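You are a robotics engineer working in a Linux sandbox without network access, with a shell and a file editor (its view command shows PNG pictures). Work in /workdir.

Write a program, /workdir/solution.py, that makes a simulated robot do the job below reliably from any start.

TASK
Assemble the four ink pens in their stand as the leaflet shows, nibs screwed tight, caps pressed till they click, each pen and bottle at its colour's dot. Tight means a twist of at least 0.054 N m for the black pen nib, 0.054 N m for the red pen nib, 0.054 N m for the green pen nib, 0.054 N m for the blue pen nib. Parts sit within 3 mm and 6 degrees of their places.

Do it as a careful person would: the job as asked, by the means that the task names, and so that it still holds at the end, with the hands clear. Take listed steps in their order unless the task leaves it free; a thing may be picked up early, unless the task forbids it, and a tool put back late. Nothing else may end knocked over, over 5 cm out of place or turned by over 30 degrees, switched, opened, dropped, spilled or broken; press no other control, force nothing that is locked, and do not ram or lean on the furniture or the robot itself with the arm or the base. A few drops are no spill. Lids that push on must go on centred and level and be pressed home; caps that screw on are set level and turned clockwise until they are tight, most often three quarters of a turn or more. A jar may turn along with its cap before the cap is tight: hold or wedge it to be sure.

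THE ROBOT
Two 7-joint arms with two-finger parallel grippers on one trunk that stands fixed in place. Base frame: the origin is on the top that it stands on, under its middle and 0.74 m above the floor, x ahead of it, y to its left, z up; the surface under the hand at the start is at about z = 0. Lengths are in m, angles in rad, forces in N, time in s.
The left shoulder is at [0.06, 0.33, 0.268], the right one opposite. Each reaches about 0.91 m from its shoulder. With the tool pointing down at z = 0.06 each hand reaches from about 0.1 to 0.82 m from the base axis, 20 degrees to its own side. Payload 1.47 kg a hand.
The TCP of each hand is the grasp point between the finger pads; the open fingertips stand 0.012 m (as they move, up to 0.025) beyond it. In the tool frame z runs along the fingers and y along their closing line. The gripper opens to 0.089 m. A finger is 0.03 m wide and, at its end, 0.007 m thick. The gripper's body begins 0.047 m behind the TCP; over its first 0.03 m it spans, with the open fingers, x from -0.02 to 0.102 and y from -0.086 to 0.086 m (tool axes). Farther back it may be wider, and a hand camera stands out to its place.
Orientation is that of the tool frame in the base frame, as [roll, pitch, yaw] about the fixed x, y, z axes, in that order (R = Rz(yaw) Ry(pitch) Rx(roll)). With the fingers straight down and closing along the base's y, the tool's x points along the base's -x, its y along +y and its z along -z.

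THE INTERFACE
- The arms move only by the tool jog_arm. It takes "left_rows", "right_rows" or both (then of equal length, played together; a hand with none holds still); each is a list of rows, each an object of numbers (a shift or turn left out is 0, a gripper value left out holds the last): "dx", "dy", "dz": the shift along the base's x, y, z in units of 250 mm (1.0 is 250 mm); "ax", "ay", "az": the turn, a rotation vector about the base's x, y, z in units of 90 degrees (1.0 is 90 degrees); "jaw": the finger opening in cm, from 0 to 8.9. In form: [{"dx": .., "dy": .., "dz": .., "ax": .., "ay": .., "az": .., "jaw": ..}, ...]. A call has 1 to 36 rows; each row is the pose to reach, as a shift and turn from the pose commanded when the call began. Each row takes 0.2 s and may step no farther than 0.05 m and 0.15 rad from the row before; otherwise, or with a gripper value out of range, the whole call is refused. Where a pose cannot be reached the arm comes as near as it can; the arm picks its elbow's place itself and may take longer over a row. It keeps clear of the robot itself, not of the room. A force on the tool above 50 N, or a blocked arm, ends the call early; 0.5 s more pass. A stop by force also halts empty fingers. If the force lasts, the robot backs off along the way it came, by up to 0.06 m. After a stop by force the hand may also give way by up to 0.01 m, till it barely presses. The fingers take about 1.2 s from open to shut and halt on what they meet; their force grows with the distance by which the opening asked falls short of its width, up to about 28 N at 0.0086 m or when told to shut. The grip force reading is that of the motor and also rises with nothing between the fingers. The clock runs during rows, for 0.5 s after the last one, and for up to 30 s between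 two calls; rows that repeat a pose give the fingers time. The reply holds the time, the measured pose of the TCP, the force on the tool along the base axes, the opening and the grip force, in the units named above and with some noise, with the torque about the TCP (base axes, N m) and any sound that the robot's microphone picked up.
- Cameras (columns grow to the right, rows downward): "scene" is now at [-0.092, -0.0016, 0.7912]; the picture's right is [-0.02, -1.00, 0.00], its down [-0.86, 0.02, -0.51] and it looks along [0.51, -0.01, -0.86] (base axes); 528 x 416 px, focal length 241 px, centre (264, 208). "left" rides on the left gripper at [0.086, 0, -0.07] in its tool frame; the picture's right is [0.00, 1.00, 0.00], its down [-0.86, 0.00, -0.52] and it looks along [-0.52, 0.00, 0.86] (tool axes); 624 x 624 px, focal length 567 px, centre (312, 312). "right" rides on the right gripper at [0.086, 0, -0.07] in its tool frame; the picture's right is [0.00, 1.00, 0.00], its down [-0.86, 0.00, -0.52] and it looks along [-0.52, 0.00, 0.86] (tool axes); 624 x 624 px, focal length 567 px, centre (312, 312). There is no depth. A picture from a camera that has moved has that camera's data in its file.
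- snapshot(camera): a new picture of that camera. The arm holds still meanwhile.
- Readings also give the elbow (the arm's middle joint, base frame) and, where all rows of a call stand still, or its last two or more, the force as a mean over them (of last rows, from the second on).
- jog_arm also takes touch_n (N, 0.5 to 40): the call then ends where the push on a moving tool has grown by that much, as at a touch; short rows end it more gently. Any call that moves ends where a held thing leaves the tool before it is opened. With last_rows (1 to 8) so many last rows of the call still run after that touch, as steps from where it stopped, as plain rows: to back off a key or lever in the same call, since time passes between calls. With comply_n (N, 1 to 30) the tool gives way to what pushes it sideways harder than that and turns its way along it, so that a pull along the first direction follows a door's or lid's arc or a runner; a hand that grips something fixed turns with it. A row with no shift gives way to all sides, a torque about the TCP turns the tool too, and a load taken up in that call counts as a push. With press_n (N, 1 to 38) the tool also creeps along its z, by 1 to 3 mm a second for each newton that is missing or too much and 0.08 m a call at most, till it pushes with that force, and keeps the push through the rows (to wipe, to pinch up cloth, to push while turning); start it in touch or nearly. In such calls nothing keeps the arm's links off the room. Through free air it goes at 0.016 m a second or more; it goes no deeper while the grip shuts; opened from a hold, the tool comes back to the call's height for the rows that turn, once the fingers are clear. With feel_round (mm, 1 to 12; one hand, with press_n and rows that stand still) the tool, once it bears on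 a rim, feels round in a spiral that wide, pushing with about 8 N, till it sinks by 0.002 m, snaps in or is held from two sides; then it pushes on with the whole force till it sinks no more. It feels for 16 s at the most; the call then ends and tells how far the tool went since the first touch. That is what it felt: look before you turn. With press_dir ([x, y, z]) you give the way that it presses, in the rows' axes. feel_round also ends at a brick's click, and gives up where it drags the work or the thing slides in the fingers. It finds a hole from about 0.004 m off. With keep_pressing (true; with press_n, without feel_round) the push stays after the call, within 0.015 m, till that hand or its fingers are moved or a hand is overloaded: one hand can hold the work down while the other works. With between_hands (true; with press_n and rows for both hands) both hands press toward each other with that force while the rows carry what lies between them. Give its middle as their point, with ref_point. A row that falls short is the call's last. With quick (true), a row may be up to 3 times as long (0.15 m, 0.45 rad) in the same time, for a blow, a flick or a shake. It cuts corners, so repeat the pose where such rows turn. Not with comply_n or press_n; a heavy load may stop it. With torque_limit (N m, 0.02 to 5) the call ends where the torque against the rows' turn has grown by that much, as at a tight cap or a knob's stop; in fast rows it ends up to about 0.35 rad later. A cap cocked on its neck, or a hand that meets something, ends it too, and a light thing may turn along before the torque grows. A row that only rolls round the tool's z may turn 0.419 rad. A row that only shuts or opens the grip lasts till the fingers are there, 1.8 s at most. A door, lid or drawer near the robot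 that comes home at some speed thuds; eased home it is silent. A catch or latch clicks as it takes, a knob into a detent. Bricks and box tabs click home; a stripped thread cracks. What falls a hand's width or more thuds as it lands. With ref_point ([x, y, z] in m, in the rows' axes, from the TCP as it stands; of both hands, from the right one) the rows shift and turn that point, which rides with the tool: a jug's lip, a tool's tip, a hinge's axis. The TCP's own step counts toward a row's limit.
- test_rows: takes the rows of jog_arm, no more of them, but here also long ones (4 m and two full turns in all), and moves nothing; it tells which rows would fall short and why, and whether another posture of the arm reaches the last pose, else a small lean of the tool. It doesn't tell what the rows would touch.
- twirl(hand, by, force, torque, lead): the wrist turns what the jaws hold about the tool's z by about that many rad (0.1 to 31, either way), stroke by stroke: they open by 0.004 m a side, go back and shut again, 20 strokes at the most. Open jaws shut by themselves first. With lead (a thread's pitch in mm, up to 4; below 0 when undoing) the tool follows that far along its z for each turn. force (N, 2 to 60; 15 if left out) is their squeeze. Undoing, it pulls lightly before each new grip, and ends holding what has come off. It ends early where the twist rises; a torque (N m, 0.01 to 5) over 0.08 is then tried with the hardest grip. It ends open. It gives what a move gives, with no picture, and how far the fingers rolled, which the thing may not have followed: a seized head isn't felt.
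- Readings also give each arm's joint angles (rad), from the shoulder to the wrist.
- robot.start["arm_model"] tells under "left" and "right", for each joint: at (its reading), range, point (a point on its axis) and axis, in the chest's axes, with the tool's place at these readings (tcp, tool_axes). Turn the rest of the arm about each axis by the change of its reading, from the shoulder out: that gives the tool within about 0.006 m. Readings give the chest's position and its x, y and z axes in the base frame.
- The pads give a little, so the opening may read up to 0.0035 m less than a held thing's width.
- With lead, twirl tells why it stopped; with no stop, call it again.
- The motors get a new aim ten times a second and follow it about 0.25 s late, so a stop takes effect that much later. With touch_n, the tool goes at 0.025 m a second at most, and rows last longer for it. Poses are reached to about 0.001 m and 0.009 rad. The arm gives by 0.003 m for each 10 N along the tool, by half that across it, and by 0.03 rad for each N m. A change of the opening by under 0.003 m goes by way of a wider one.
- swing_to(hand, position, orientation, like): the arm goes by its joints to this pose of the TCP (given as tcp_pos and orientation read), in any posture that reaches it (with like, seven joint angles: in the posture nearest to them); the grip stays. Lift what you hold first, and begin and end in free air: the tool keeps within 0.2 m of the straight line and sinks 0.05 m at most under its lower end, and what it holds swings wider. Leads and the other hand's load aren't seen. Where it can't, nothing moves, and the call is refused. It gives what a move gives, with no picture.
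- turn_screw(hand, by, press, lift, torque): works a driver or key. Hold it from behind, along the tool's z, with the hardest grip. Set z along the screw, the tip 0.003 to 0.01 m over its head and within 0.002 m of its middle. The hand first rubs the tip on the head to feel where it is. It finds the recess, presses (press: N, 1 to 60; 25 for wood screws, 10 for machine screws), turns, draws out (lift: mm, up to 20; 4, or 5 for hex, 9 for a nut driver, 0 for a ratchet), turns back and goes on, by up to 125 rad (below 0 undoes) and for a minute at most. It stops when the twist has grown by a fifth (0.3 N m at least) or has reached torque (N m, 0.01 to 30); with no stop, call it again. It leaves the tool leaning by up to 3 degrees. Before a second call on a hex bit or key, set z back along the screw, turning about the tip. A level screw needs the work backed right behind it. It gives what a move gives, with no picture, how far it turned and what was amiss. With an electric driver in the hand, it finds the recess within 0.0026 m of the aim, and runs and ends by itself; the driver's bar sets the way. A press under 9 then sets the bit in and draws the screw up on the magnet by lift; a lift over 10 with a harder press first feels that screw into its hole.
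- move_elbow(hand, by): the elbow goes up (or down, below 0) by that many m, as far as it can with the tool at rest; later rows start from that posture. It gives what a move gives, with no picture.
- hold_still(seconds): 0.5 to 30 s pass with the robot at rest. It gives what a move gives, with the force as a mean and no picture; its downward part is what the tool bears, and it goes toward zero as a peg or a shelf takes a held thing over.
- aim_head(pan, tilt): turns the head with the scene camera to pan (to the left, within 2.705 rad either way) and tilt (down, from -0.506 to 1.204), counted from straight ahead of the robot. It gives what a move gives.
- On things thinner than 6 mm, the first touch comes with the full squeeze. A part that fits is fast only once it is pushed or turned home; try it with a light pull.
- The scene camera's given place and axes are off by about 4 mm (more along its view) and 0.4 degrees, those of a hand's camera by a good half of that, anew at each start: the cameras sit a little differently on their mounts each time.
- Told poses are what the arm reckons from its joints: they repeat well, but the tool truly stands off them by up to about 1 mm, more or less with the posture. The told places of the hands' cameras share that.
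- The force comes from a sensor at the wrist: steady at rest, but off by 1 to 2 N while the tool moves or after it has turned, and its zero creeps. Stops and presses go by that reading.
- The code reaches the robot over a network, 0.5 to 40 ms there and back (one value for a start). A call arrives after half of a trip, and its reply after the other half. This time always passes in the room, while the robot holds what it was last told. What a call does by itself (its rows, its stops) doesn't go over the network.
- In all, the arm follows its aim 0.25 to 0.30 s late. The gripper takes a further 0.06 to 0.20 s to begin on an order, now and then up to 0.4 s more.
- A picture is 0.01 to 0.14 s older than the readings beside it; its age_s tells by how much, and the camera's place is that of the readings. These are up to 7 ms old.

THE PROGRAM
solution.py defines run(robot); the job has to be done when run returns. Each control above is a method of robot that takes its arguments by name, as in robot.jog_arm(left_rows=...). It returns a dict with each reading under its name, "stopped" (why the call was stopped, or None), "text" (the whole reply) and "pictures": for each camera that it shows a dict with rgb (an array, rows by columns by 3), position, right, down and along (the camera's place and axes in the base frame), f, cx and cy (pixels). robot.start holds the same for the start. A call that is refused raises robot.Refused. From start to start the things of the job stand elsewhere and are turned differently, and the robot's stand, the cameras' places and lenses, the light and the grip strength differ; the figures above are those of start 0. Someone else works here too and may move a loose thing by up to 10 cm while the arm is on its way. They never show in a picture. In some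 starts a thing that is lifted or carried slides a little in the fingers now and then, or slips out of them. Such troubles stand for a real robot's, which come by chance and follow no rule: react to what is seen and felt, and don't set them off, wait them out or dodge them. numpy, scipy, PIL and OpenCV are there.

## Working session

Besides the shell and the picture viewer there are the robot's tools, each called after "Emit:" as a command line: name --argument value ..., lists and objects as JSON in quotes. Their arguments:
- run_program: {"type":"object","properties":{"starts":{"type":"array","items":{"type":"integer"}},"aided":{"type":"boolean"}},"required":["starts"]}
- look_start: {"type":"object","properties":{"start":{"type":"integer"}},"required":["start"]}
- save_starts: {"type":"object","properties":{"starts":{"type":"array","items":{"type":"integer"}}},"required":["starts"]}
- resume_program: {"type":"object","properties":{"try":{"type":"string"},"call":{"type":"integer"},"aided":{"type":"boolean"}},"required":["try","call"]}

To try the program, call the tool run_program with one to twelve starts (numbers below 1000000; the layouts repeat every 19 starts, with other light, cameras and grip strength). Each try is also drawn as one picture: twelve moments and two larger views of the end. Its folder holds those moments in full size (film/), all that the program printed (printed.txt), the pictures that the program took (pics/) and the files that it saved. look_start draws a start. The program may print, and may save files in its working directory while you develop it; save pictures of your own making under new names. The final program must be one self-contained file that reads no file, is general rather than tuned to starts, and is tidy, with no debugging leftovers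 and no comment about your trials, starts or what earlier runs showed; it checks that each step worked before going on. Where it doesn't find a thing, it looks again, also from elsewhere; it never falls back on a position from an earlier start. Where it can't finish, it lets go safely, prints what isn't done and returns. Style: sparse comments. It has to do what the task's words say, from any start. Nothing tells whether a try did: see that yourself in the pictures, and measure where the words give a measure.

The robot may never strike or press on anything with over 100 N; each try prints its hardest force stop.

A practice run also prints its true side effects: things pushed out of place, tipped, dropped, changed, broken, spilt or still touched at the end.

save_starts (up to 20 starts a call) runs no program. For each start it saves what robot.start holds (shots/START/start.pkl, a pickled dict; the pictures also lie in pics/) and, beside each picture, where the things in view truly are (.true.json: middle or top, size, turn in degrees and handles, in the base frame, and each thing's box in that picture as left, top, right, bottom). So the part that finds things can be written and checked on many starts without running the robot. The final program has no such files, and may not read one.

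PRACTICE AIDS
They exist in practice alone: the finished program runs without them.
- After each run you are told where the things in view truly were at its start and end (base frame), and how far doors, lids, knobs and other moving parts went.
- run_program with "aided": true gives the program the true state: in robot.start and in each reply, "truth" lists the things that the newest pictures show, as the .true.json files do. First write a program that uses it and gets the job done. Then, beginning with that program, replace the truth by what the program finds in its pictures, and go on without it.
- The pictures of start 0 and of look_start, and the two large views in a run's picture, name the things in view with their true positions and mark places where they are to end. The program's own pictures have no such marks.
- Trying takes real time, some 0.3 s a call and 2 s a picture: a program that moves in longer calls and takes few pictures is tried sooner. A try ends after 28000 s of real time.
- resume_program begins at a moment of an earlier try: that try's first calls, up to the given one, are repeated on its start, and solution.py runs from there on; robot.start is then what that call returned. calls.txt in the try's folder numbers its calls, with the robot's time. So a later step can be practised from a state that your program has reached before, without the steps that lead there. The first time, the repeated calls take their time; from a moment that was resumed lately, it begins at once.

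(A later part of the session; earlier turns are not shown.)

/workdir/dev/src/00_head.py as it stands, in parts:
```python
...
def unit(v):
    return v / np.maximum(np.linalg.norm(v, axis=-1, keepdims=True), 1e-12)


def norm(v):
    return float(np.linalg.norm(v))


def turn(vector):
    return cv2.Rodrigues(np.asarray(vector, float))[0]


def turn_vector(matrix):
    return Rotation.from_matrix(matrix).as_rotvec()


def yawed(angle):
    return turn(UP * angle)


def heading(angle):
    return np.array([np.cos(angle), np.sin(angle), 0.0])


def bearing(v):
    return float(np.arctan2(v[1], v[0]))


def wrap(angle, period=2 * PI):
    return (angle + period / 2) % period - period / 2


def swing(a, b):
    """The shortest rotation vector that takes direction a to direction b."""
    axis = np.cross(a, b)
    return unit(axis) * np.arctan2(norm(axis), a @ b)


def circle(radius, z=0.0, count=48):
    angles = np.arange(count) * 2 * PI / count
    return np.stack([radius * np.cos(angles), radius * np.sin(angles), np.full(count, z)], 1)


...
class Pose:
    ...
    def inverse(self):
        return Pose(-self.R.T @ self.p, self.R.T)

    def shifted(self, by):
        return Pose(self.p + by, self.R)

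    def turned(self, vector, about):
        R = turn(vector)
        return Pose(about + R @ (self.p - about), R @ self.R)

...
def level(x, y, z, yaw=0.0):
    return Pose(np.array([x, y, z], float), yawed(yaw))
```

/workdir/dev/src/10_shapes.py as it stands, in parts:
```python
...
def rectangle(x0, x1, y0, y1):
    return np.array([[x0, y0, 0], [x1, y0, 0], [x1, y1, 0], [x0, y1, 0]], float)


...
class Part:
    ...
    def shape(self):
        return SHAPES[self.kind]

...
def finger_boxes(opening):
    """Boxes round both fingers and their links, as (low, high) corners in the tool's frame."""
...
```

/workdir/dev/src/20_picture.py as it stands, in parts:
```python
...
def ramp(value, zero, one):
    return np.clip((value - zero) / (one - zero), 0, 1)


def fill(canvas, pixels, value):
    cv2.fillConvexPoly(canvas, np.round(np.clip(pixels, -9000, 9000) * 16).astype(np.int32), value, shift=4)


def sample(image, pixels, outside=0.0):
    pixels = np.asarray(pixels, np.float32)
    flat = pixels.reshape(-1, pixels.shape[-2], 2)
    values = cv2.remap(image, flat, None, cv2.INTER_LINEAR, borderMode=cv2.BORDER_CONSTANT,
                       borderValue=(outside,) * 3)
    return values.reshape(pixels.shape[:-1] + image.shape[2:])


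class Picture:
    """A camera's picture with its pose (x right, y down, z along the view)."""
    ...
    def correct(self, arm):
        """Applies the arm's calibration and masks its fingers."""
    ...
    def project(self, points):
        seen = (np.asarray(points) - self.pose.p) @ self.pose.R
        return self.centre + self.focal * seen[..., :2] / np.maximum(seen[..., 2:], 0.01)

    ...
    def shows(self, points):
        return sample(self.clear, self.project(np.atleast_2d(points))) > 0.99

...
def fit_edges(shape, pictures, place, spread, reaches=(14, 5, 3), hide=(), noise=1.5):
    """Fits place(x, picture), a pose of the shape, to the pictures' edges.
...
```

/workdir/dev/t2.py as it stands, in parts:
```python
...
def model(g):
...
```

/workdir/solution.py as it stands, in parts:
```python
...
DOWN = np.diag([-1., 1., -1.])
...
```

View /workdir/pics/a.png

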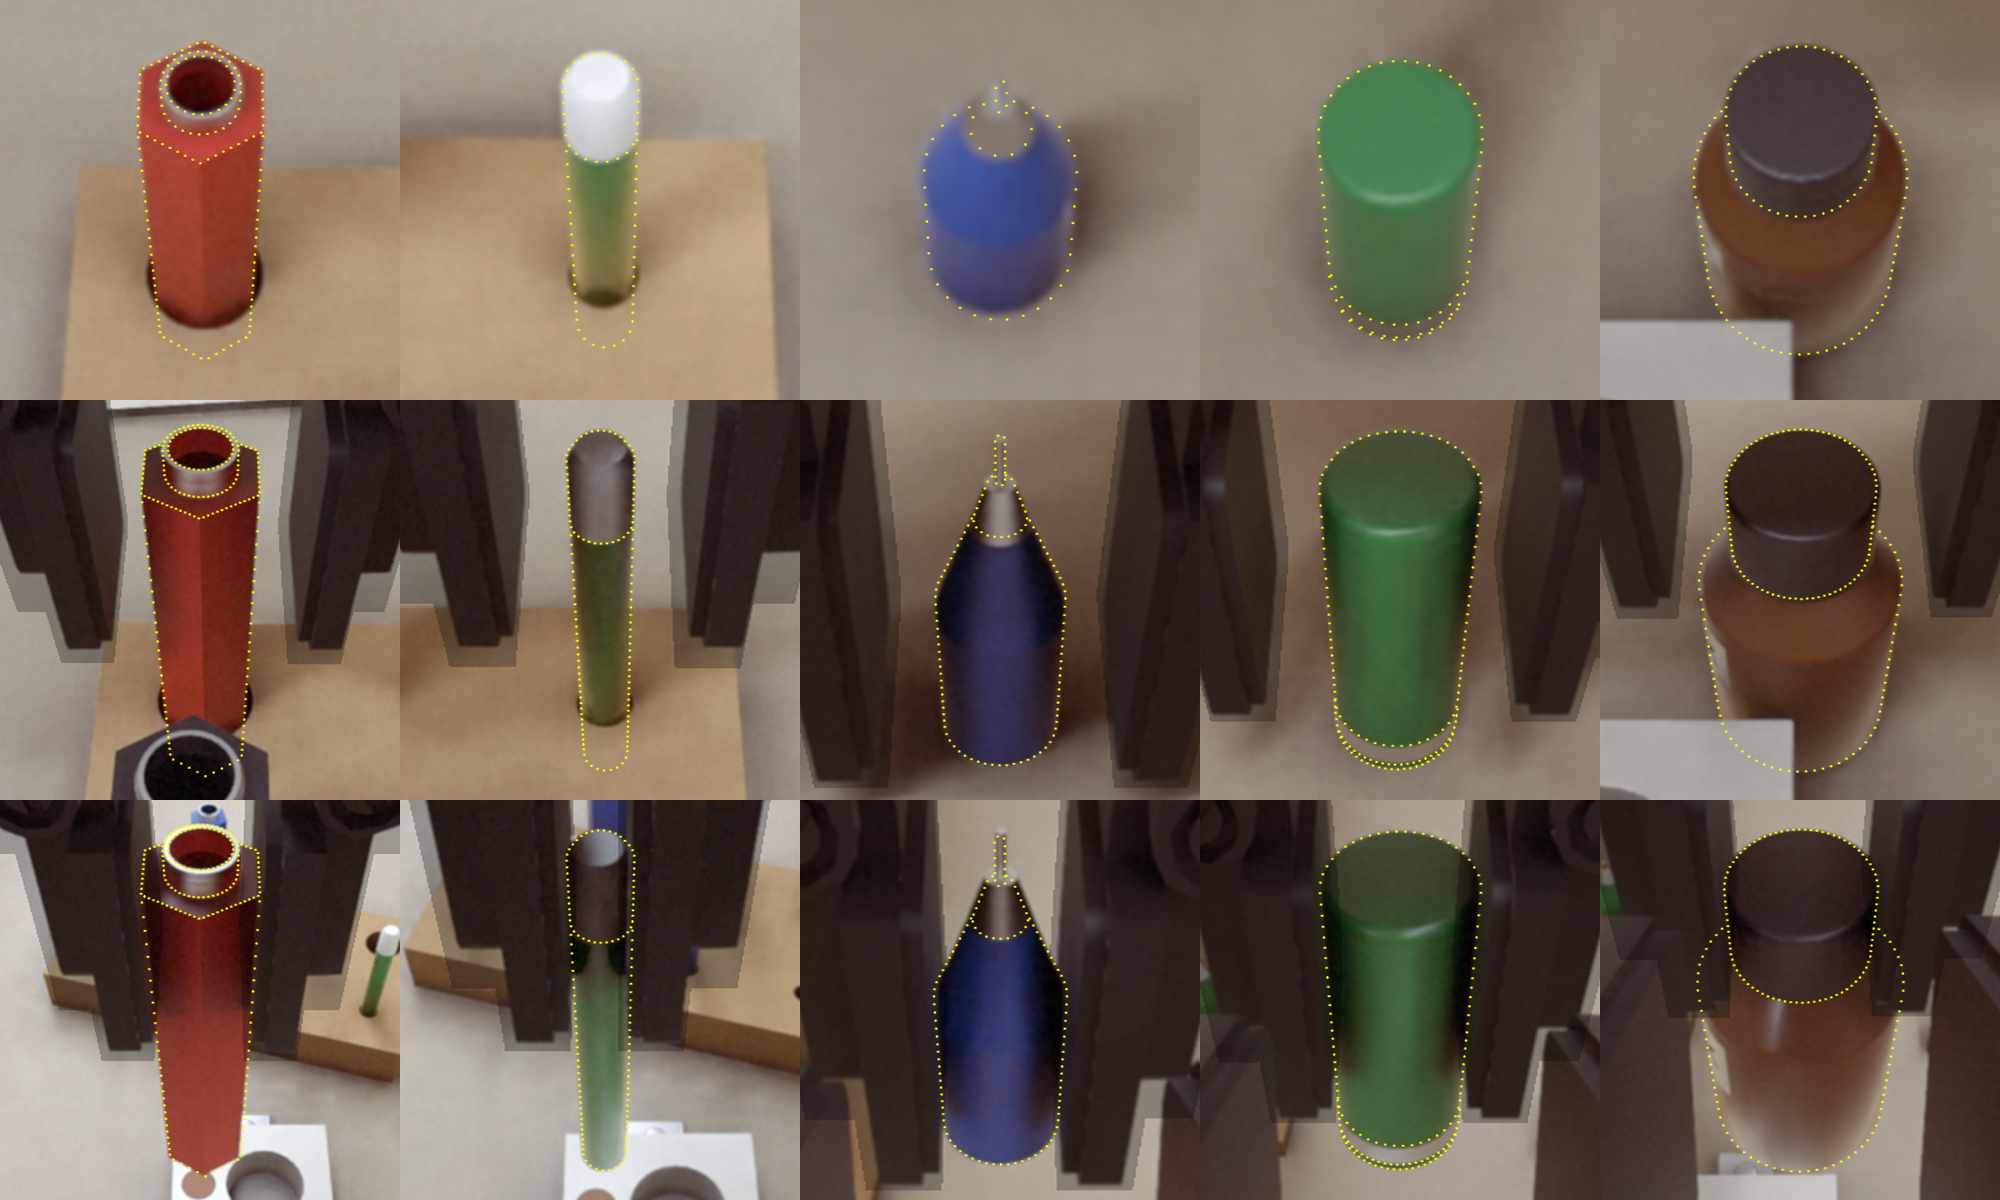

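```bash
cd /workdir; cat > dev/src/40_arm.py <<'E'
# ---------------------------------------------------------------- arms

class Trouble(Exception):
    """A step went wrong; the job looks again and retries."""


class Link:
    """The robot's controls together with its newest readings."""

    def __init__(self, robot):
        self.robot = robot
        self.readings = dict(robot.start)

    def call(self, control, **arguments):
        try:
            reply = getattr(self.robot, control)(**arguments)
        except self.robot.Refused as refusal:
            raise Trouble(f"{control} was refused: {refusal}") from refusal
        self.readings.update(reply)
        return reply


class Chain:
    """An arm's kinematics."""

    def __init__(self, model, chest):
        self.at = np.array(model["at"])
        self.limits = np.array(model["range"])
        self.points = chest(model["point"])
        self.axes = unit(np.array(model["axis"]) @ chest.R.T)
        self.tool = chest @ Pose(np.array(model["tcp"]), Rotation.from_matrix(np.transpose(model["tool_axes"])).as_matrix())
        self.shoulder = self.points[0]

    def forward(self, joints):
        R, p = np.eye(3), np.zeros(3)
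        points, axes = [], []
        for point, axis, angle in zip(self.points, self.axes, joints - self.at):
            points.append(R @ point + p)
            axes.append(R @ axis)
            R = R @ turn(axis * angle)
            p = points[-1] - R @ point
        return Pose(p, R) @ self.tool, np.array(points), np.array(axes)

    def solve(self, goal, joints):
        """Joint angles near the given ones, leaning to a raised elbow; None if the goal is out of reach."""
        for round_ in range(12):
            tool, points, axes = self.forward(joints)
            error = np.r_[goal.p - tool.p, 0.3 * cv2.Rodrigues(goal.R @ tool.R.T)[0][:, 0]]
            if round_ and norm(error) < 1.5 * MM:
                return joints
            slopes = np.vstack([np.cross(axes, tool.p - points).T, 0.3 * axes.T])
            drift = np.zeros(7)
            drift[2] = -np.clip(0.5 * joints[2], -0.2, 0.2) if round_ == 0 else 0
            step = drift + slopes.T @ np.linalg.solve(slopes @ slopes.T + 2e-4 * np.eye(6), error - slopes @ drift)
            joints = joints + step / max(1, norm(step) / 0.5)
        return None

    def room(self, joints):
        """Each joint's distance from its nearer limit."""
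        return np.minimum(joints - self.limits[:, 0], self.limits[:, 1] - joints)


def tool_pose(position, yaw, lean=(0, 0, 0)):
    """The tool pointing down with its camera facing along yaw, then leant by a level rotation vector."""
    return Pose(np.asarray(position, float), turn(lean) @ yawed(yaw) @ DOWN)


def yaw_and_lean(pose):
    lean = swing(-UP, pose.axis)
    return bearing(-(turn(-lean) @ pose.R)[:, 0]), lean


def view_pose(target, yaw, slant, distance):
    """The tool's pose at which its camera faces the target, at this slant from the vertical."""
    tool = tool_pose(np.zeros(3), yaw, np.cross(heading(yaw), UP) * (slant - CAMERA_LEAN))
    sight = heading(yaw) * np.sin(slant) - UP * np.cos(slant)
    return tool.shifted(target - sight * distance - tool(CAMERA_AT))


def straight(start, goal, step=0.04, angle=0.13):
    """Poses along a straight move. The last step is short, as the arm lands truest after a short one."""
    shift, rotation = goal.p - start.p, turn_vector(goal.R @ start.R.T)
    count = max(1, int(np.ceil(max(norm(shift) / step, norm(rotation) / angle) - 1e-6)))
    shares = list(np.arange(1, count + 1) / count)
    last = 1 / max(norm(shift) / (3 * MM), norm(rotation) / 0.03, 1e-6)
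    if last < 0.55 / count:
        shares.insert(-1, 1 - last)
    return [Pose(start.p + s * shift, turn(s * rotation) @ start.R) for s in shares]


class Arm:
    """One arm. Its poses are in the frame that both arms share after calibration."""

    def __init__(self, link, side):
        self.link, self.side = link, side
        chest = Pose(np.array(link.readings["chest position"]), np.array(link.readings["chest axes"]).T)
        self.chain = Chain(link.readings["arm_model"][side], chest)
        self.mount = Pose(np.zeros(3), np.eye(3))
        self.offset = np.zeros(3)
        self.white = np.ones(3)
        self.calibrated = False
        self.commanded, self.arrivals = self.told, 1
        self.held = None

    def read(self, name):
        return np.array(self.link.readings[f"{self.side}_{name}"], float)

    @property
    def told(self):
        return Pose(self.read("tcp_pos"), Rotation.from_euler("xyz", self.read("orientation")).as_matrix())

    @property
    def pose(self):
        return self.told.shifted(self.offset)

    @property
    def aim(self):
        return self.commanded.shifted(self.offset)

    @property
    def joints(self):
        return self.read("joint angles")

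    @property
    def opening(self):
        return float(self.read("opening"))

    def rows(self, poses, jaw=None):
        rows = []
        for pose in poses:
            values = np.r_[(pose.p - self.aim.p) / 0.25, turn_vector(pose.R @ self.aim.R.T) / (PI / 2)]
            rows.append(dict(zip(("dx", "dy", "dz", "ax", "ay", "az"), values.tolist())))
            if jaw is not None:
                rows[-1]["jaw"] = round(float(jaw) * 100, 3)
        return {f"{self.side}_rows": rows}

    def follow(self, poses, jaw=None, **options):
        """Plays the poses as rows and keeps track of the pose that is then commanded."""
        for first in range(0, len(poses), 36):
            batch = poses[first:first + 36]
            way = [self.aim] + batch
            reply = self.link.call("jog_arm", **self.rows(batch, jaw), **options)
            if "press_n" in options or "comply_n" in options:
                self.forget_aim()
            elif reply["stopped"]:
                self.commanded = self.nearest_on(way).shifted(-self.offset)
            else:
                self.commanded = batch[-1].shifted(-self.offset)
            self.refine_aim(moved=norm(way[0].p - way[-1].p) > 2 * MM and not options)
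            if reply["stopped"]:
                break
        return reply

    def nearest_on(self, way):
        fine = [pose for a, b in zip(way, way[1:]) for pose in straight(a, b, 0.4 * MM, 0.004)]
        here = self.pose
        return min(fine, key=lambda pose: norm(pose.p - here.p) + 0.05 * norm(pose.R - here.R))

    def forget_aim(self):
        self.commanded, self.arrivals = self.told, 1

    def refine_aim(self, moved):
        shift, rotation = self.told.p - self.commanded.p, turn_vector(self.told.R @ self.commanded.R.T)
        if norm(self.read("ft_force")) > 3.5:
            return
        if norm(shift) > 3 * MM or norm(rotation) > 0.03:
            self.forget_aim()
        elif moved:
            self.arrivals += 1
            gain = max(1 / self.arrivals, 0.1)
            self.commanded = Pose(self.commanded.p + gain * shift, turn(gain * rotation) @ self.commanded.R)

    def move(self, goal, step=0.04, **options):
        return self.follow(straight(self.aim, goal, step), **options)

    def set_jaw(self, opening):
        return self.follow([self.aim], jaw=opening)

    def look(self):
        return Picture(self.link.call("snapshot", camera=self.side)["pictures"][self.side], self)


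E
cat > dev/src/30_find.py <<'E'
# ---------------------------------------------------------------- finding things

CELL = 2 * MM
TABLE_CELLS = np.stack(np.meshgrid(np.arange(-0.05, 0.8, CELL), np.arange(-0.8, 0.8, CELL), [0.0],
                                   indexing="ij"), -1)[:, :, 0]


def top_view(pictures, values, z):
    """The pictures' values as they lie on the plane at height z, and where any picture shows it."""
    total, count = 0, 0
    for picture, value in zip(pictures, values):
        pixels = picture.project(TABLE_CELLS + z * UP)
        shown = sample(picture.clear, pixels) > 0.99
        total, count = total + sample(value, pixels) * shown, count + shown
    return (total / np.maximum(count, 1)).astype(np.float32), count > 0


def best_match(view, shown, layers, yaws, z):
    """Where a pattern of (polygon, weight) layers correlates best with a top view."""
    left, top, width, height = cv2.boundingRect(shown.astype(np.uint8))
    view = (view * shown)[top:top + height, left:left + width]
    half = int(max(np.linalg.norm(polygon, axis=1).max() for polygon, _ in layers) / CELL) + 2
    best = (0.0, None)
    for yaw in yaws if view.size else ():
        pattern = np.zeros((2 * half + 1, 2 * half + 1), np.float32)
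        for polygon, weight in layers:
            fill(pattern, (polygon @ yawed(yaw).T)[:, 1::-1] / CELL + half, weight)
        scores = cv2.filter2D(view, -1, pattern / pattern[pattern > 0].sum(), borderType=cv2.BORDER_CONSTANT)
        _, score, _, (column, row) = cv2.minMaxLoc(scores)
        if score > best[0]:
            best = (score, level(*TABLE_CELLS[top + row, left + column, :2], z, yaw))
    return best


def nudged(pose, x):
    """The pose shifted by x[:3] and turned by x[3] about the vertical."""
    return pose.turned(UP * x[3], pose.p).shifted(x[:3])


def find_stand(picture):
    pale = np.log(picture.image.min(-1) + 10)
    view, shown = top_view([picture], [pale], STAND_TOP)
    view = np.clip(view - np.median(pale[picture.clear > 0]), -0.25, 0.45) - 0.1
    layers = ([(rectangle(-52, 40, -178, 178) * MM, -1.5), (STAND_OUTLINE, 1)]
              + [(spot, -2) for spot in STAND_HOLES + STAND_DOTS])
    _, guess = best_match(view, shown, layers, np.radians(np.arange(-180, 180, 3)), STAND_TOP)
    if guess is None:
        return None
    x, support = fit_edges(STAND, [picture], lambda x, _: nudged(guess, x), [0.004, 0.004, 0.004, 0.03], (10, 4, 3))
    return nudged(guess, x) if support > 0.7 and picture.shows(guess(STAND.points)).mean() > 0.5 else None


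def calibrate(pictures, stand):
    """The error of a hand camera's mount and the stand's pose, from views of the stand."""
    def mount(x):
        return Pose(x[4:7], turn(x[7:10]))

    def place(x, picture):
        return picture.pose @ (picture.told @ mount(x)).inverse() @ nudged(stand, x)

    spread = [0.004, 0.004, 0.001, 0.01] + [0.002] * 3 + [0.004] * 3
    x, support = fit_edges(STAND, pictures, place, spread, (24, 12, 5, 3), noise=5)
    return mount(x), nudged(stand, x), support


def white_balance(pictures, stand):
    spots = stand([[x, y, 0] for x in (-0.03, -0.01, 0.015) for y in (-0.104, -0.052, 0, 0.052, 0.104)])
    colours = np.vstack([sample(p.image, p.project(spots))[p.shows(spots)] for p in pictures])
    return np.median(colours / colours.mean(1, keepdims=True), 0)


E
cat > dev/src/50_plan.py <<'E'
# ---------------------------------------------------------------- keeping clear

def block_points(outline, top, spacing=5 * MM):
    (x0, y0, _), (x1, y1, _) = outline.min(0), outline.max(0)
    xs, ys = (np.linspace(a, b, int((b - a) / spacing) + 2) for a, b in ((x0, x1), (y0, y1)))
    return np.array([(x, y, -depth) for x in xs for y in ys
                     for depth in (np.arange(0, top, spacing) if x in (x0, x1) or y in (y0, y1) else [0])])


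def skin_points(shape):
    heights = np.linspace(0, shape.length, int(shape.length / (5 * MM)) + 2)
    return np.vstack([circle(np.interp(z, *shape.profile.T), z, 12) for z in heights])


LEAFLET_FACE = np.array([[0, -0.21, 0.002], [0.139, -0.21, 0.265], [0.139, 0.21, 0.265], [0, 0.21, 0.002]])
SKINS = {kind: skin_points(shape) for kind, shape in SHAPES.items()}
SKINS["stand"] = np.vstack([block_points(STAND_OUTLINE, STAND_TOP)]
                           + [block_points(rectangle(-18, 6, y, y + 22) * MM, MM) - UP * 0.02 for y in (-190, 168)])
SKINS["rack"] = block_points(HOLDER_OUTLINE, RACK_TOP)
SKINS["board"] = np.vstack([block_points(HOLDER_OUTLINE, BOARD_TOP)]
                           + [circle(r * MM, z * MM, 8) + peg for peg in HOLDER_GRID for r, z in ((6, 5), (6, 10), (2, 10))])
SKINS["leaflet"] = np.array([(x, y, z) for y in np.linspace(-0.21, 0.21, 29) for share in np.linspace(0, 1, 20)
                             for x, z in ((0.139 * share, 0.265 * share), (0.193 - 0.1 * share, 0.18 * share))])


def box_gap(points, boxes):
    """The least distance from the points to the boxes."""
    if not len(points):
        return np.inf
    beyond = np.maximum(boxes[:, None, 0] - points, points - boxes[:, None, 1])
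    return float((np.linalg.norm(np.maximum(beyond, 0), axis=-1) + np.minimum(beyond.max(-1), 0)).min())


def clearance(tool, boxes, obstacles, within=0.03):
    """How far boxes that ride with the tool stay from the obstacles, up to `within`."""
    local = tool.inverse()(obstacles)
    near = ((local > boxes[:, 0].min(0) - within) & (local < boxes[:, 1].max(0) + within)).all(1)
    return min(within, box_gap(local[near], boxes))


def lowest(tool, boxes):
    return float(tool.p[2] + np.minimum(boxes[:, 0] * tool.R[2], boxes[:, 1] * tool.R[2]).sum(1).min())


def link_balls(chain, joints):
    """Centres of balls that cover the wrist and the forearm."""
    tool, points, _ = chain.forward(joints)
    bend = tool.p - tool.axis * ((tool.p - points[5]) @ tool.axis)
    corners = [points[6], bend, points[5], points[3]]
    return np.vstack([np.linspace(a, b, n) for a, b, n in zip(corners, corners[1:], (3, 3, 8))])


def link_clearance(chain, joints, obstacles, radius=0.06):
    balls = link_balls(chain, joints)
    near = obstacles[obstacles[:, 2] > balls[:, 2].min() - radius - 0.04]
    apart = np.linalg.norm(balls[:, None] - near, axis=-1).min() if len(near) else np.inf
    return min(apart, balls[:, 2].min()) - radius


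def sweep(arm, start, goal, laps):
    """Poses from start to goal, curving round the shoulder; laps adds whole turns of the wrist."""
    shoulder = arm.chain.shoulder * [1, 1, 0]
    ends = []
    for pose in (start, goal):
        yaw, lean = yaw_and_lean(pose)
        ends.append(np.r_[norm((pose.p - shoulder)[:2]), bearing(pose.p - shoulder), pose.p[2], yaw, lean])
    change = ends[1] - ends[0]
    change[3] = wrap(change[3]) + 2 * PI * laps
    length = norm([change[0], change[1] * max(ends[0][0], ends[1][0]), change[2]])
    count = max(1, int(np.ceil(max(length / 0.04, (abs(change[3]) + norm(change[4:])) / 0.14))))
    steps = ends[0] + np.outer(np.arange(1, count + 1) / count, change)
    return [tool_pose(shoulder + s[0] * heading(s[1]) + s[2] * UP, s[3], s[4:]) for s in steps]


def postures(chain, joints, poses):
    """The joint angles at each of the poses in turn, or None."""
    found = []
    for pose in poses:
        joints = chain.solve(pose, joints)
        if joints is None:
            return None
        found.append(joints)
    return np.array(found)


def strain(chain, joints):
    """A cost for postures near the joints' limits."""
    return float((ramp(chain.room(joints), np.array([0.5, 0.4, 0.5, 0.25, 0.5, 0.4, 1.0]), -0.1) ** 2).sum())


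def route(arm, goal, obstacles, jaw):
    """Poses that go up, across and down to the goal, as low as is safe; None if there is no way."""
    start, chain = arm.aim, arm.chain
    boxes = np.vstack([finger_boxes(jaw), BODY_BOXES])
    if arm.held:
        skin = arm.held.pose(SKINS[arm.held.kind])
        boxes = np.vstack([boxes, [[skin.min(0), skin.max(0)]]])
    least = np.minimum(chain.room(arm.joints) - 0.05, [0.03] * 6 + [-0.3])
    ways = []
    for laps in sorted((-1, 0, 1), key=lambda n: len(sweep(arm, start, goal, n)))[:2]:
        flat = [start] + sweep(arm, start, goal, laps)
        for height in np.arange(min(start.p[2], goal.p[2]), 0.5, 0.015):
            over = [pose.shifted(UP * max(0, height - pose.p[2])) for pose in flat]
            if any(lowest(pose, boxes) < 0.015 or clearance(pose, boxes, obstacles) < 0.016 for pose in over):
                continue
            angles = postures(chain, arm.joints, over + [goal])
            if angles is None or (chain.room(angles[-1]) < [0.03] * 6 + [-0.3]).any():
                break
            if (chain.room(angles)[:, :6] < least[:6]).any():
                continue
            if min(link_clearance(chain, joints, obstacles) for joints in angles[1:]) > 0.01:
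                rising = straight(start, over[0]) if height > start.p[2] + MM else []
                poses = rising + over[1:-1] + (over[-1:] + straight(over[-1], goal) if height > goal.p[2] + 4 * MM
                                               else straight(over[-2], goal))
                ways.append((strain(chain, angles[-1]) + 0.01 * len(poses), poses))
                break
    return min(ways, key=lambda way: way[0])[1] if ways else None


E
cat > dev/build.sh <<'E'
#!/bin/bash
# build.sh [extra files...] : concatenates src and extras into solution.py
cd /workdir; cat dev/src/[0-9]*.py "$@" > solution.py; python3 -m py_compile solution.py && rm -rf __pycache__
E
chmod +x dev/build.sh
cat > dev/x_collect.py <<'E'
import pickle, time
def run(robot):
    link=Link(robot); arms={s:Arm(link,s) for s in('left','right')}
    log=open('log.txt','w'); D={'pics':[],'truth':{}}
    def pr(*a): print(*a,file=log,flush=True)
    obst=np.array([(x,y,0.09) for x in np.arange(0.1,0.5,0.02) for y in np.arange(0.15,0.5,0.02)])
    def go(arm,goal,jaw=0.089):
        t=time.process_time();ps=route(arm,goal,obst,jaw);t=time.process_time()-t
        if ps is None: pr('no route',arm.side,goal.p,yaw_and_lean(goal)); return False
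        r=arm.follow(ps,jaw=jaw)
        pr(arm.side,np.round(goal.p,3),np.round((arm.pose.p-goal.p)*1000,1),len(ps),r['stopped'],arm.joints,arm.read('elbow'),round(t,2),r['t'])
        return True
    def look(arm,tag):
        r=link.call('snapshot',camera=arm.side if arm else 'scene')
        d=r['pictures'][arm.side if arm else 'scene']
        for t in r.get('truth',[]): D['truth'][t['name']]=t
        D['pics'].append(dict(tag=tag,side=arm.side if arm else 'scene',data=d,p=arm and arm.told.p,R=arm and arm.told.R,opening=arm and arm.opening,truth=r.get('truth')))
        return Picture(d,arm)
    L,R=arms['left'],arms['right']
    park={L:tool_pose([0.33,0.42,0.33],1.57),R:tool_pose([0.33,-0.42,0.33],-1.57)}
    go(R,park[R]); go(L,park[L]); look(None,'scene')
    go(L,view_pose(np.array([0.31,-0.02,0.03]),0.0,0.2,0.46))
    stand=find_stand(look(L,'wide')); pr('stand',stand and (stand.p,stand.yaw))
    try:
      if stand:
        stand=level(*stand.p[:2],STAND_TOP,stand.yaw)
        for arm,sg in((L,1),(R,-1)):
            az=bearing(stand.p-arm.chain.shoulder);P=[]
            for rel,sl,d in((1.0,0.85,0.23),(1.2,0.15,0.24),(2.7,0.54,0.2),(4.1,0.3,0.3),(4.2,0.62,0.2)):
                if go(arm,view_pose(stand([-0.01,0,0]),az+sg*rel,sl,d)): P.append(look(arm,'cal'))
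            arm.mount,own,sup=calibrate(P,stand)
            if arm is L: stand=level(*own.p[:2],STAND_TOP,own.yaw)
            arm.offset=stand.p-own.p; arm.calibrated=True
            for p in P: p.correct(arm)
            arm.white=white_balance(P,stand)
            pr('cal',arm.side,np.round(arm.mount.p*1000,2),np.round(turn_vector(arm.mount.R)*1000,1),np.round(arm.offset*1000,2),round(own.yaw,4),round(sup,2),arm.white)
            D[arm.side]=dict(mp=arm.mount.p,mR=arm.mount.R,offset=arm.offset,white=arm.white)
            if arm is L:
                go(L,view_pose(stand([0.12,-0.03,0]),stand.yaw+0.5,0.5,0.36)); look(L,'bottles')
                c=stand([0,0.31,0])
                go(L,view_pose(c,1.57,0.25,0.42)); look(L,'rack')
                go(L,view_pose(c,1.57,0.8,0.30)); look(L,'rack')
            else:
                c=stand([0.03,-0.33,-0.02])
                for dx,yaw,sl,d in((0,-1.57,0.15,0.46),(0.09,-0.9,0.54,0.32),(-0.09,-2.2,0.54,0.32),(0.0,-1.57,0.6,0.34)):
                    if go(R,view_pose(c+[dx,0,0],yaw,sl,d)): look(R,'loose')
            go(arm,park[arm])
        D['stand']=(stand.p,stand.R)
    finally:
        pickle.dump(D,open('data.pkl','wb'))
E
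dev/build.sh dev/x_collect.py
```

```text
(no output)
```

Emit:
run_program --starts '[0,9,17]' --aided true

```text
start 0: the program ran to its end; ended at 65 s after 41 calls; force stops 0; side effects: none; picture: runs/007_start0/film.png
truly, at the start (base frame, m): black pen barrel middle [0.33, 0.325, 0.048], turned -106.0 degrees; black ink cartridge middle [0.266, 0.29, 0.044], turned -106.0 degrees; red pen barrel middle [0.38, 0.31, 0.048], turned -106.0 degrees; red ink cartridge middle [0.216, 0.305, 0.044], turned -106.0 degrees; green pen barrel middle [0.231, 0.354, 0.048], turned -106.0 degrees; green ink cartridge middle [0.366, 0.26, 0.044], turned -106.0 degrees; blue pen barrel middle [0.281, 0.34, 0.048], turned -106.0 degrees; blue ink cartridge middle [0.316, 0.275, 0.044], turned -106.0 degrees; sepia ink bottle middle [0.355, -0.149, 0.032], turned 148.0 degrees; pen cleaner bottle middle [0.398, 0.048, 0.032], turned 14.0 degrees; black pen nib middle [0.505, -0.3, 0.033], turned -33.0 degrees; black pen cap middle [0.291, -0.314, 0.01], turned 82.0 degrees; red pen nib middle [0.449, -0.266, 0.033], turned -98.0 degrees; red pen cap middle [0.414, -0.35, 0.024], turned 29.0 degrees; green pen nib middle [0.364, -0.288, 0.033], turned -177.0 degrees; green pen cap middle [0.344, -0.398, 0.024], turned -158.0 degrees
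truly, at the end (base frame, m): black pen barrel middle [0.33, 0.325, 0.048], turned -106.0 degrees; black ink cartridge middle [0.266, 0.29, 0.044], turned -106.0 degrees; red pen barrel middle [0.38, 0.31, 0.048], turned -106.0 degrees; red ink cartridge middle [0.216, 0.305, 0.044], turned -106.0 degrees; green pen barrel middle [0.231, 0.354, 0.048], turned -106.0 degrees; green ink cartridge middle [0.366, 0.26, 0.044], turned -106.0 degrees; blue pen barrel middle [0.281, 0.34, 0.048], turned -106.0 degrees; blue ink cartridge middle [0.316, 0.275, 0.044], turned -106.0 degrees; sepia ink bottle middle [0.355, -0.149, 0.032], turned 148.0 degrees; pen cleaner bottle middle [0.398, 0.048, 0.032], turned 14.0 degrees; black pen cap middle [0.291, -0.314, 0.01], turned 82.0 degrees; red pen cap middle [0.414, -0.35, 0.024], turned 29.0 degrees; green pen cap middle [0.344, -0.398, 0.024], turned -158.0 degrees; blue pen nib middle [0.21, -0.224, 0.021], turned 157.0 degrees; blue pen cap middle [0.462, -0.358, 0.024], turned 86.0 degrees; barrel holder middle [0.298, 0.307, 0.013], turned -106.0 degrees

start 9: the program ran to its end; ended at 69 s after 41 calls; force stops 0; side effects: none; picture: runs/007_start9/film.png
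truly, at the start (base frame, m): black pen barrel middle [0.254, 0.209, 0.048], turned -74.0 degrees; black ink cartridge middle [0.218, 0.145, 0.044], turned -74.0 degrees; red pen barrel middle [0.303, 0.224, 0.048], turned -74.0 degrees; red ink cartridge middle [0.168, 0.13, 0.044], turned -74.0 degrees; green pen barrel middle [0.154, 0.18, 0.048], turned -74.0 degrees; green ink cartridge middle [0.318, 0.174, 0.044], turned -74.0 degrees; blue pen barrel middle [0.204, 0.195, 0.048], turned -74.0 degrees; blue ink cartridge middle [0.268, 0.16, 0.044], turned -74.0 degrees; sepia ink bottle middle [0.385, -0.303, 0.032], turned 11.0 degrees; pen cleaner bottle middle [0.449, -0.211, 0.032], turned 119.0 degrees; black pen nib middle [0.462, -0.487, 0.021], turned 35.0 degrees; green pen cap middle [0.354, -0.612, 0.024], turned 20.0 degrees; blue pen cap middle [0.406, -0.591, 0.024], turned 71.0 degrees; leaflet middle [0.625, -0.218, 0.133], turned -102.0 degrees; nib holder middle [0.321, -0.502, 0.011], turned -89.0 degrees
truly, at the end (base frame, m): black pen barrel middle [0.254, 0.209, 0.048], turned -74.0 degrees; black ink cartridge middle [0.218, 0.145, 0.044], turned -74.0 degrees; red pen barrel middle [0.303, 0.224, 0.048], turned -74.0 degrees; red ink cartridge middle [0.168, 0.13, 0.044], turned -74.0 degrees; green pen barrel middle [0.154, 0.18, 0.048], turned -74.0 degrees; green ink cartridge middle [0.318, 0.174, 0.044], turned -74.0 degrees; blue pen barrel middle [0.204, 0.195, 0.048], turned -74.0 degrees; blue ink cartridge middle [0.268, 0.16, 0.044], turned -74.0 degrees; sepia ink bottle middle [0.385, -0.303, 0.032], turned 11.0 degrees; pen cleaner bottle middle [0.449, -0.211, 0.032], turned 119.0 degrees; black pen nib middle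 [0.462, -0.487, 0.021], turned 35.0 degrees; black pen cap middle [0.193, -0.502, 0.024], turned -88.0 degrees; red pen nib middle [0.346, -0.475, 0.033], turned -89.0 degrees; red pen cap middle [0.273, -0.529, 0.036], turned 178.0 degrees; green pen nib middle [0.275, -0.426, 0.008], turned -179.0 degrees; green pen cap middle [0.354, -0.612, 0.024], turned 20.0 degrees

start 17: the program ran to its end; ended at 70 s after 41 calls; force stops 0; side effects: none; picture: runs/007_start17/film.png
truly, at the start (base frame, m): black pen barrel middle [0.371, 0.473, 0.048], turned -115.0 degrees; black ink cartridge middle [0.302, 0.447, 0.044], turned -115.0 degrees; red pen barrel middle [0.418, 0.451, 0.048], turned -115.0 degrees; green pen barrel middle [0.276, 0.516, 0.048], turned -115.0 degrees; green ink cartridge middle [0.396, 0.404, 0.044], turned -115.0 degrees; blue pen barrel middle [0.323, 0.495, 0.048], turned -115.0 degrees; blue ink cartridge middle [0.349, 0.426, 0.044], turned -115.0 degrees; sepia ink bottle middle [0.462, -0.056, 0.032], turned -81.0 degrees; pen cleaner bottle middle [0.403, 0.221, 0.032], turned 76.0 degrees; black pen nib middle [0.425, -0.111, 0.008], turned 158.0 degrees; black pen cap middle [0.244, -0.276, 0.024], turned 29.0 degrees; red pen nib middle [0.368, -0.127, 0.021], turned -20.0 degrees; red pen cap middle [0.327, -0.224, 0.036], turned 175.0 degrees; green pen nib middle [0.317, -0.154, 0.033], turned -124.0 degrees; green pen cap middle [0.351, -0.269, 0.024], turned 176.0 degrees; blue pen nib middle [0.164, -0.195, 0.021], turned 153.0 degrees
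truly, at the end (base frame, m): black pen barrel middle [0.371, 0.473, 0.048], turned -115.0 degrees; black ink cartridge middle [0.302, 0.447, 0.044], turned -115.0 degrees; red pen barrel middle [0.418, 0.451, 0.048], turned -115.0 degrees; red ink cartridge middle [0.254, 0.469, 0.044], turned -115.0 degrees; green pen barrel middle [0.276, 0.516, 0.048], turned -115.0 degrees; green ink cartridge middle [0.396, 0.404, 0.044], turned -115.0 degrees; blue pen barrel middle [0.323, 0.495, 0.048], turned -115.0 degrees; blue ink cartridge middle [0.349, 0.426, 0.044], turned -115.0 degrees; sepia ink bottle middle [0.462, -0.056, 0.032], turned -81.0 degrees; pen cleaner bottle middle [0.403, 0.221, 0.032], turned 76.0 degrees; black pen nib middle [0.425, -0.111, 0.008], turned 158.0 degrees; black pen cap middle [0.244, -0.276, 0.024], turned 29.0 degrees; red pen nib middle [0.368, -0.127, 0.021], turned -20.0 degrees; red pen cap middle [0.327, -0.224, 0.036], turned 175.0 degrees; green pen nib middle [0.317, -0.154, 0.033], turned -124.0 degrees; green pen cap middle [0.351, -0.269, 0.024], turned 176.0 degrees
```

```bash
cd /workdir; for d in $(ls -d runs/* | tail -3); do echo $d; grep -E "^(cal|stand|no route)" $d/log.txt; done; cut -c1-190 $(ls -d runs/* | tail -1)/log.txt | grep -E "^(left|right)"; df -h . | tail -1
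```

```text
runs/007_start0
stand (array([0.30847509, 0.02021634, 0.03254883]), -0.0017174887492498515)
cal left [-1.7  -1.88  3.49] [ 1.9 -0.9 -0.1] [ 0.    0.   -0.56] -0.0022 0.99 [0.9888611 0.9966075 1.0145445]
cal right [ 0.4   0.24 -2.69] [-1.6 -1.3  0.3] [ 0.76 -1.98  0.55] 0.0007 0.99 [1.0244124 0.9951569 0.9807006]
runs/007_start17
stand (array([0.30622759, 0.12332415, 0.02720883]), 0.0005117483294061727)
cal left [-0.93 -2.32 -1.59] [ 0.5 -1.3 -0.1] [ 0.    0.   -0.79] 0.0 0.93 [1.0341073  0.99927807 0.9667833 ]
cal right [-0.62  0.28 -0.72] [-0.2  0.4 -0.3] [-2.09  1.89  0.19] -0.0016 0.96 [0.9805356 1.0014105 1.0178661]
runs/007_start9
stand (array([ 0.30372528, -0.18088081,  0.02869128]), 0.0015245172548559213)
cal left [-0.58  0.65  0.4 ] [-1.2  1.7 -0. ] [ 0.   0.  -0.5] 0.0009 0.91 [1.0614946 1.0049937 0.9334414]
cal right [-0.38 -0.04 -1.23] [ 2.3 -0.8  0. ] [-2.3  -0.19  1.2 ] 0.0011 0.99 [1.0532233 1.0134178 0.9331569]
right [ 0.33 -0.42  0.33] [0.4 0.7 0.4] 36 None [-0.307 -0.665 -0.007  2.327 -0.007  1.48  -1.883] [-0.0729 -0.2881  0.5309] 0.02 7.8
left [0.33 0.42 0.33] [-0.3  0.4 -0.3] 17 None [ 0.058 -0.695 -0.262  2.323 -0.166  1.499 -1.7  ] [-0.0881  0.352   0.5259] 0.02 11.8
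left [ 0.276 -0.02   0.386] [-0.1 -1.   0.3] 16 None [ 0.689 -0.031  0.162  1.616  0.267  1.782 -2.264] [0.0871 0.296  0.563 ] 0.02 15.6
left [ 0.225 -0.172  0.139] [-0.5  0.8 -0.2] 9 None [ 0.979  0.253  0.389  2.049 -0.532  0.824 -1.56 ] [0.111  0.219  0.5401] 0.02 18.4
left [ 0.31  -0.18   0.168] [ 0.3 -0.1  0.6] 8 None [ 0.663  0.562  0.415  1.506  0.14   1.288 -2.08 ] [0.2018 0.192  0.49  ] 0.02 20.6
left [ 0.294 -0.198  0.129] [0.4 0.1 0.2] 15 None [ 1.058  0.457  0.11   1.724 -0.052  0.962 -0.38 ] [0.1409 0.174  0.5078] 0.02 24.3
left [ 0.315 -0.185  0.226] [ 0.2  0.4 -0. ] 13 None [ 1.339  0.262 -0.178  1.766 -0.188  0.997  1.094] [0.0981 0.2101 0.5381] 0.02 27.5
left [ 0.319 -0.183  0.128] [-0.3 -0.  -0. ] 4 None [ 1.171  0.482 -0.108  1.681  0.134  1.031  0.932] [0.136  0.164  0.5029] 0.02 28.9
left [ 0.346 -0.253  0.27 ] [-0.1 -0.2 -0.1] 21 None [ 0.946  0.702  0.29   0.944 -0.145  1.51  -1.464] [0.181 0.136 0.459] 0.02 33.9
left [0.305 0.088 0.343] [-0.5  0.4  0.1] 11 None [ 0.562 -0.62   0.047  2.323  0.279  1.276 -1.026] [-0.049   0.396   0.5371] 0.02 36.7
left [0.305 0.015 0.191] [ 0.1 -0.6 -0. ] 6 None [ 0.559 -0.03   0.424  2.154 -0.134  1.234 -0.532] [0.082  0.2909 0.562 ] 0.02 38.5
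left [0.33 0.42 0.33] [ 0.4  0.7 -0.7] 15 None [ 0.168 -0.716 -0.332  2.321 -0.218  1.51  -1.646] [-0.0899  0.373   0.5221] 0.02 42.1
right [ 0.232 -0.15   0.139] [0.2 0.3 0.1] 12 None [ 0.449 -0.892  0.681  2.951  0.265  0.916 -1.913] [-0.1369 -0.3881  0.4841] 0.02 45.0
right [ 0.308 -0.191  0.168] [ 0.2 -0.2  0. ] 8 None [ 0.222 -0.379  0.049  2.59   0.354  1.199 -2.4  ] [ 0.001  -0.3411  0.5599] 0.02 47.2
right [ 0.304 -0.166  0.129] [-0.1  0.2  0.4] 15 None [ 0.021 -0.553  0.597  2.777  0.394  0.873 -0.705] [-0.058  -0.3031  0.54  ] 0.02 50.8
right [ 0.315 -0.189  0.226] [-0.  -0.   0.3] 13 None [-0.257 -1.054  0.75   2.691  0.527  1.183  0.497] [-0.159  -0.2361  0.4458] 0.02 54.0
right [ 0.317 -0.193  0.128] [ 0.1 -0.1  0.1] 4 None [-0.421 -0.649  0.878  2.723  0.637  1.033  0.457] [-0.0608 -0.2321  0.522 ] 0.02 55.4
right [ 0.335 -0.494  0.365] [-0.5 -0.6 -0. ] 19 None [-0.337 -0.344 -0.344  1.977  0.202  1.726 -2.21 ] [ 0.0049 -0.329   0.5609] 0.02 60.0
right [ 0.376 -0.449  0.212] [ 0.2 -0.1 -0.5] 9 None [-0.213 -0.428 -0.133  2.503 -0.061  1.065 -2.546] [-0.0139 -0.321   0.5561] 0.02 62.4
right [ 0.292 -0.447  0.212] [-0.1  0.2 -0.6] 12 None [-0.543 -0.749  0.068  2.716  0.052  1.175 -1.452] [-0.0757 -0.244   0.518 ] 0.02 65.4
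right [ 0.335 -0.408  0.224] [0.1 0.1 0. ] 6 None [-0.318 -0.653  0.072  2.63  -0.009  1.15  -1.829] [-0.0679 -0.2839  0.5332] 0.02 67.2
right [ 0.33 -0.42  0.33] [-0.4  0.  -0.3] 4 None [-0.339 -0.663  0.014  2.33   0.009  1.47  -1.901] [-0.071  -0.283   0.5311] 0.02 68.6
/dev/vda        252G  1.6G   80G   2% /
```

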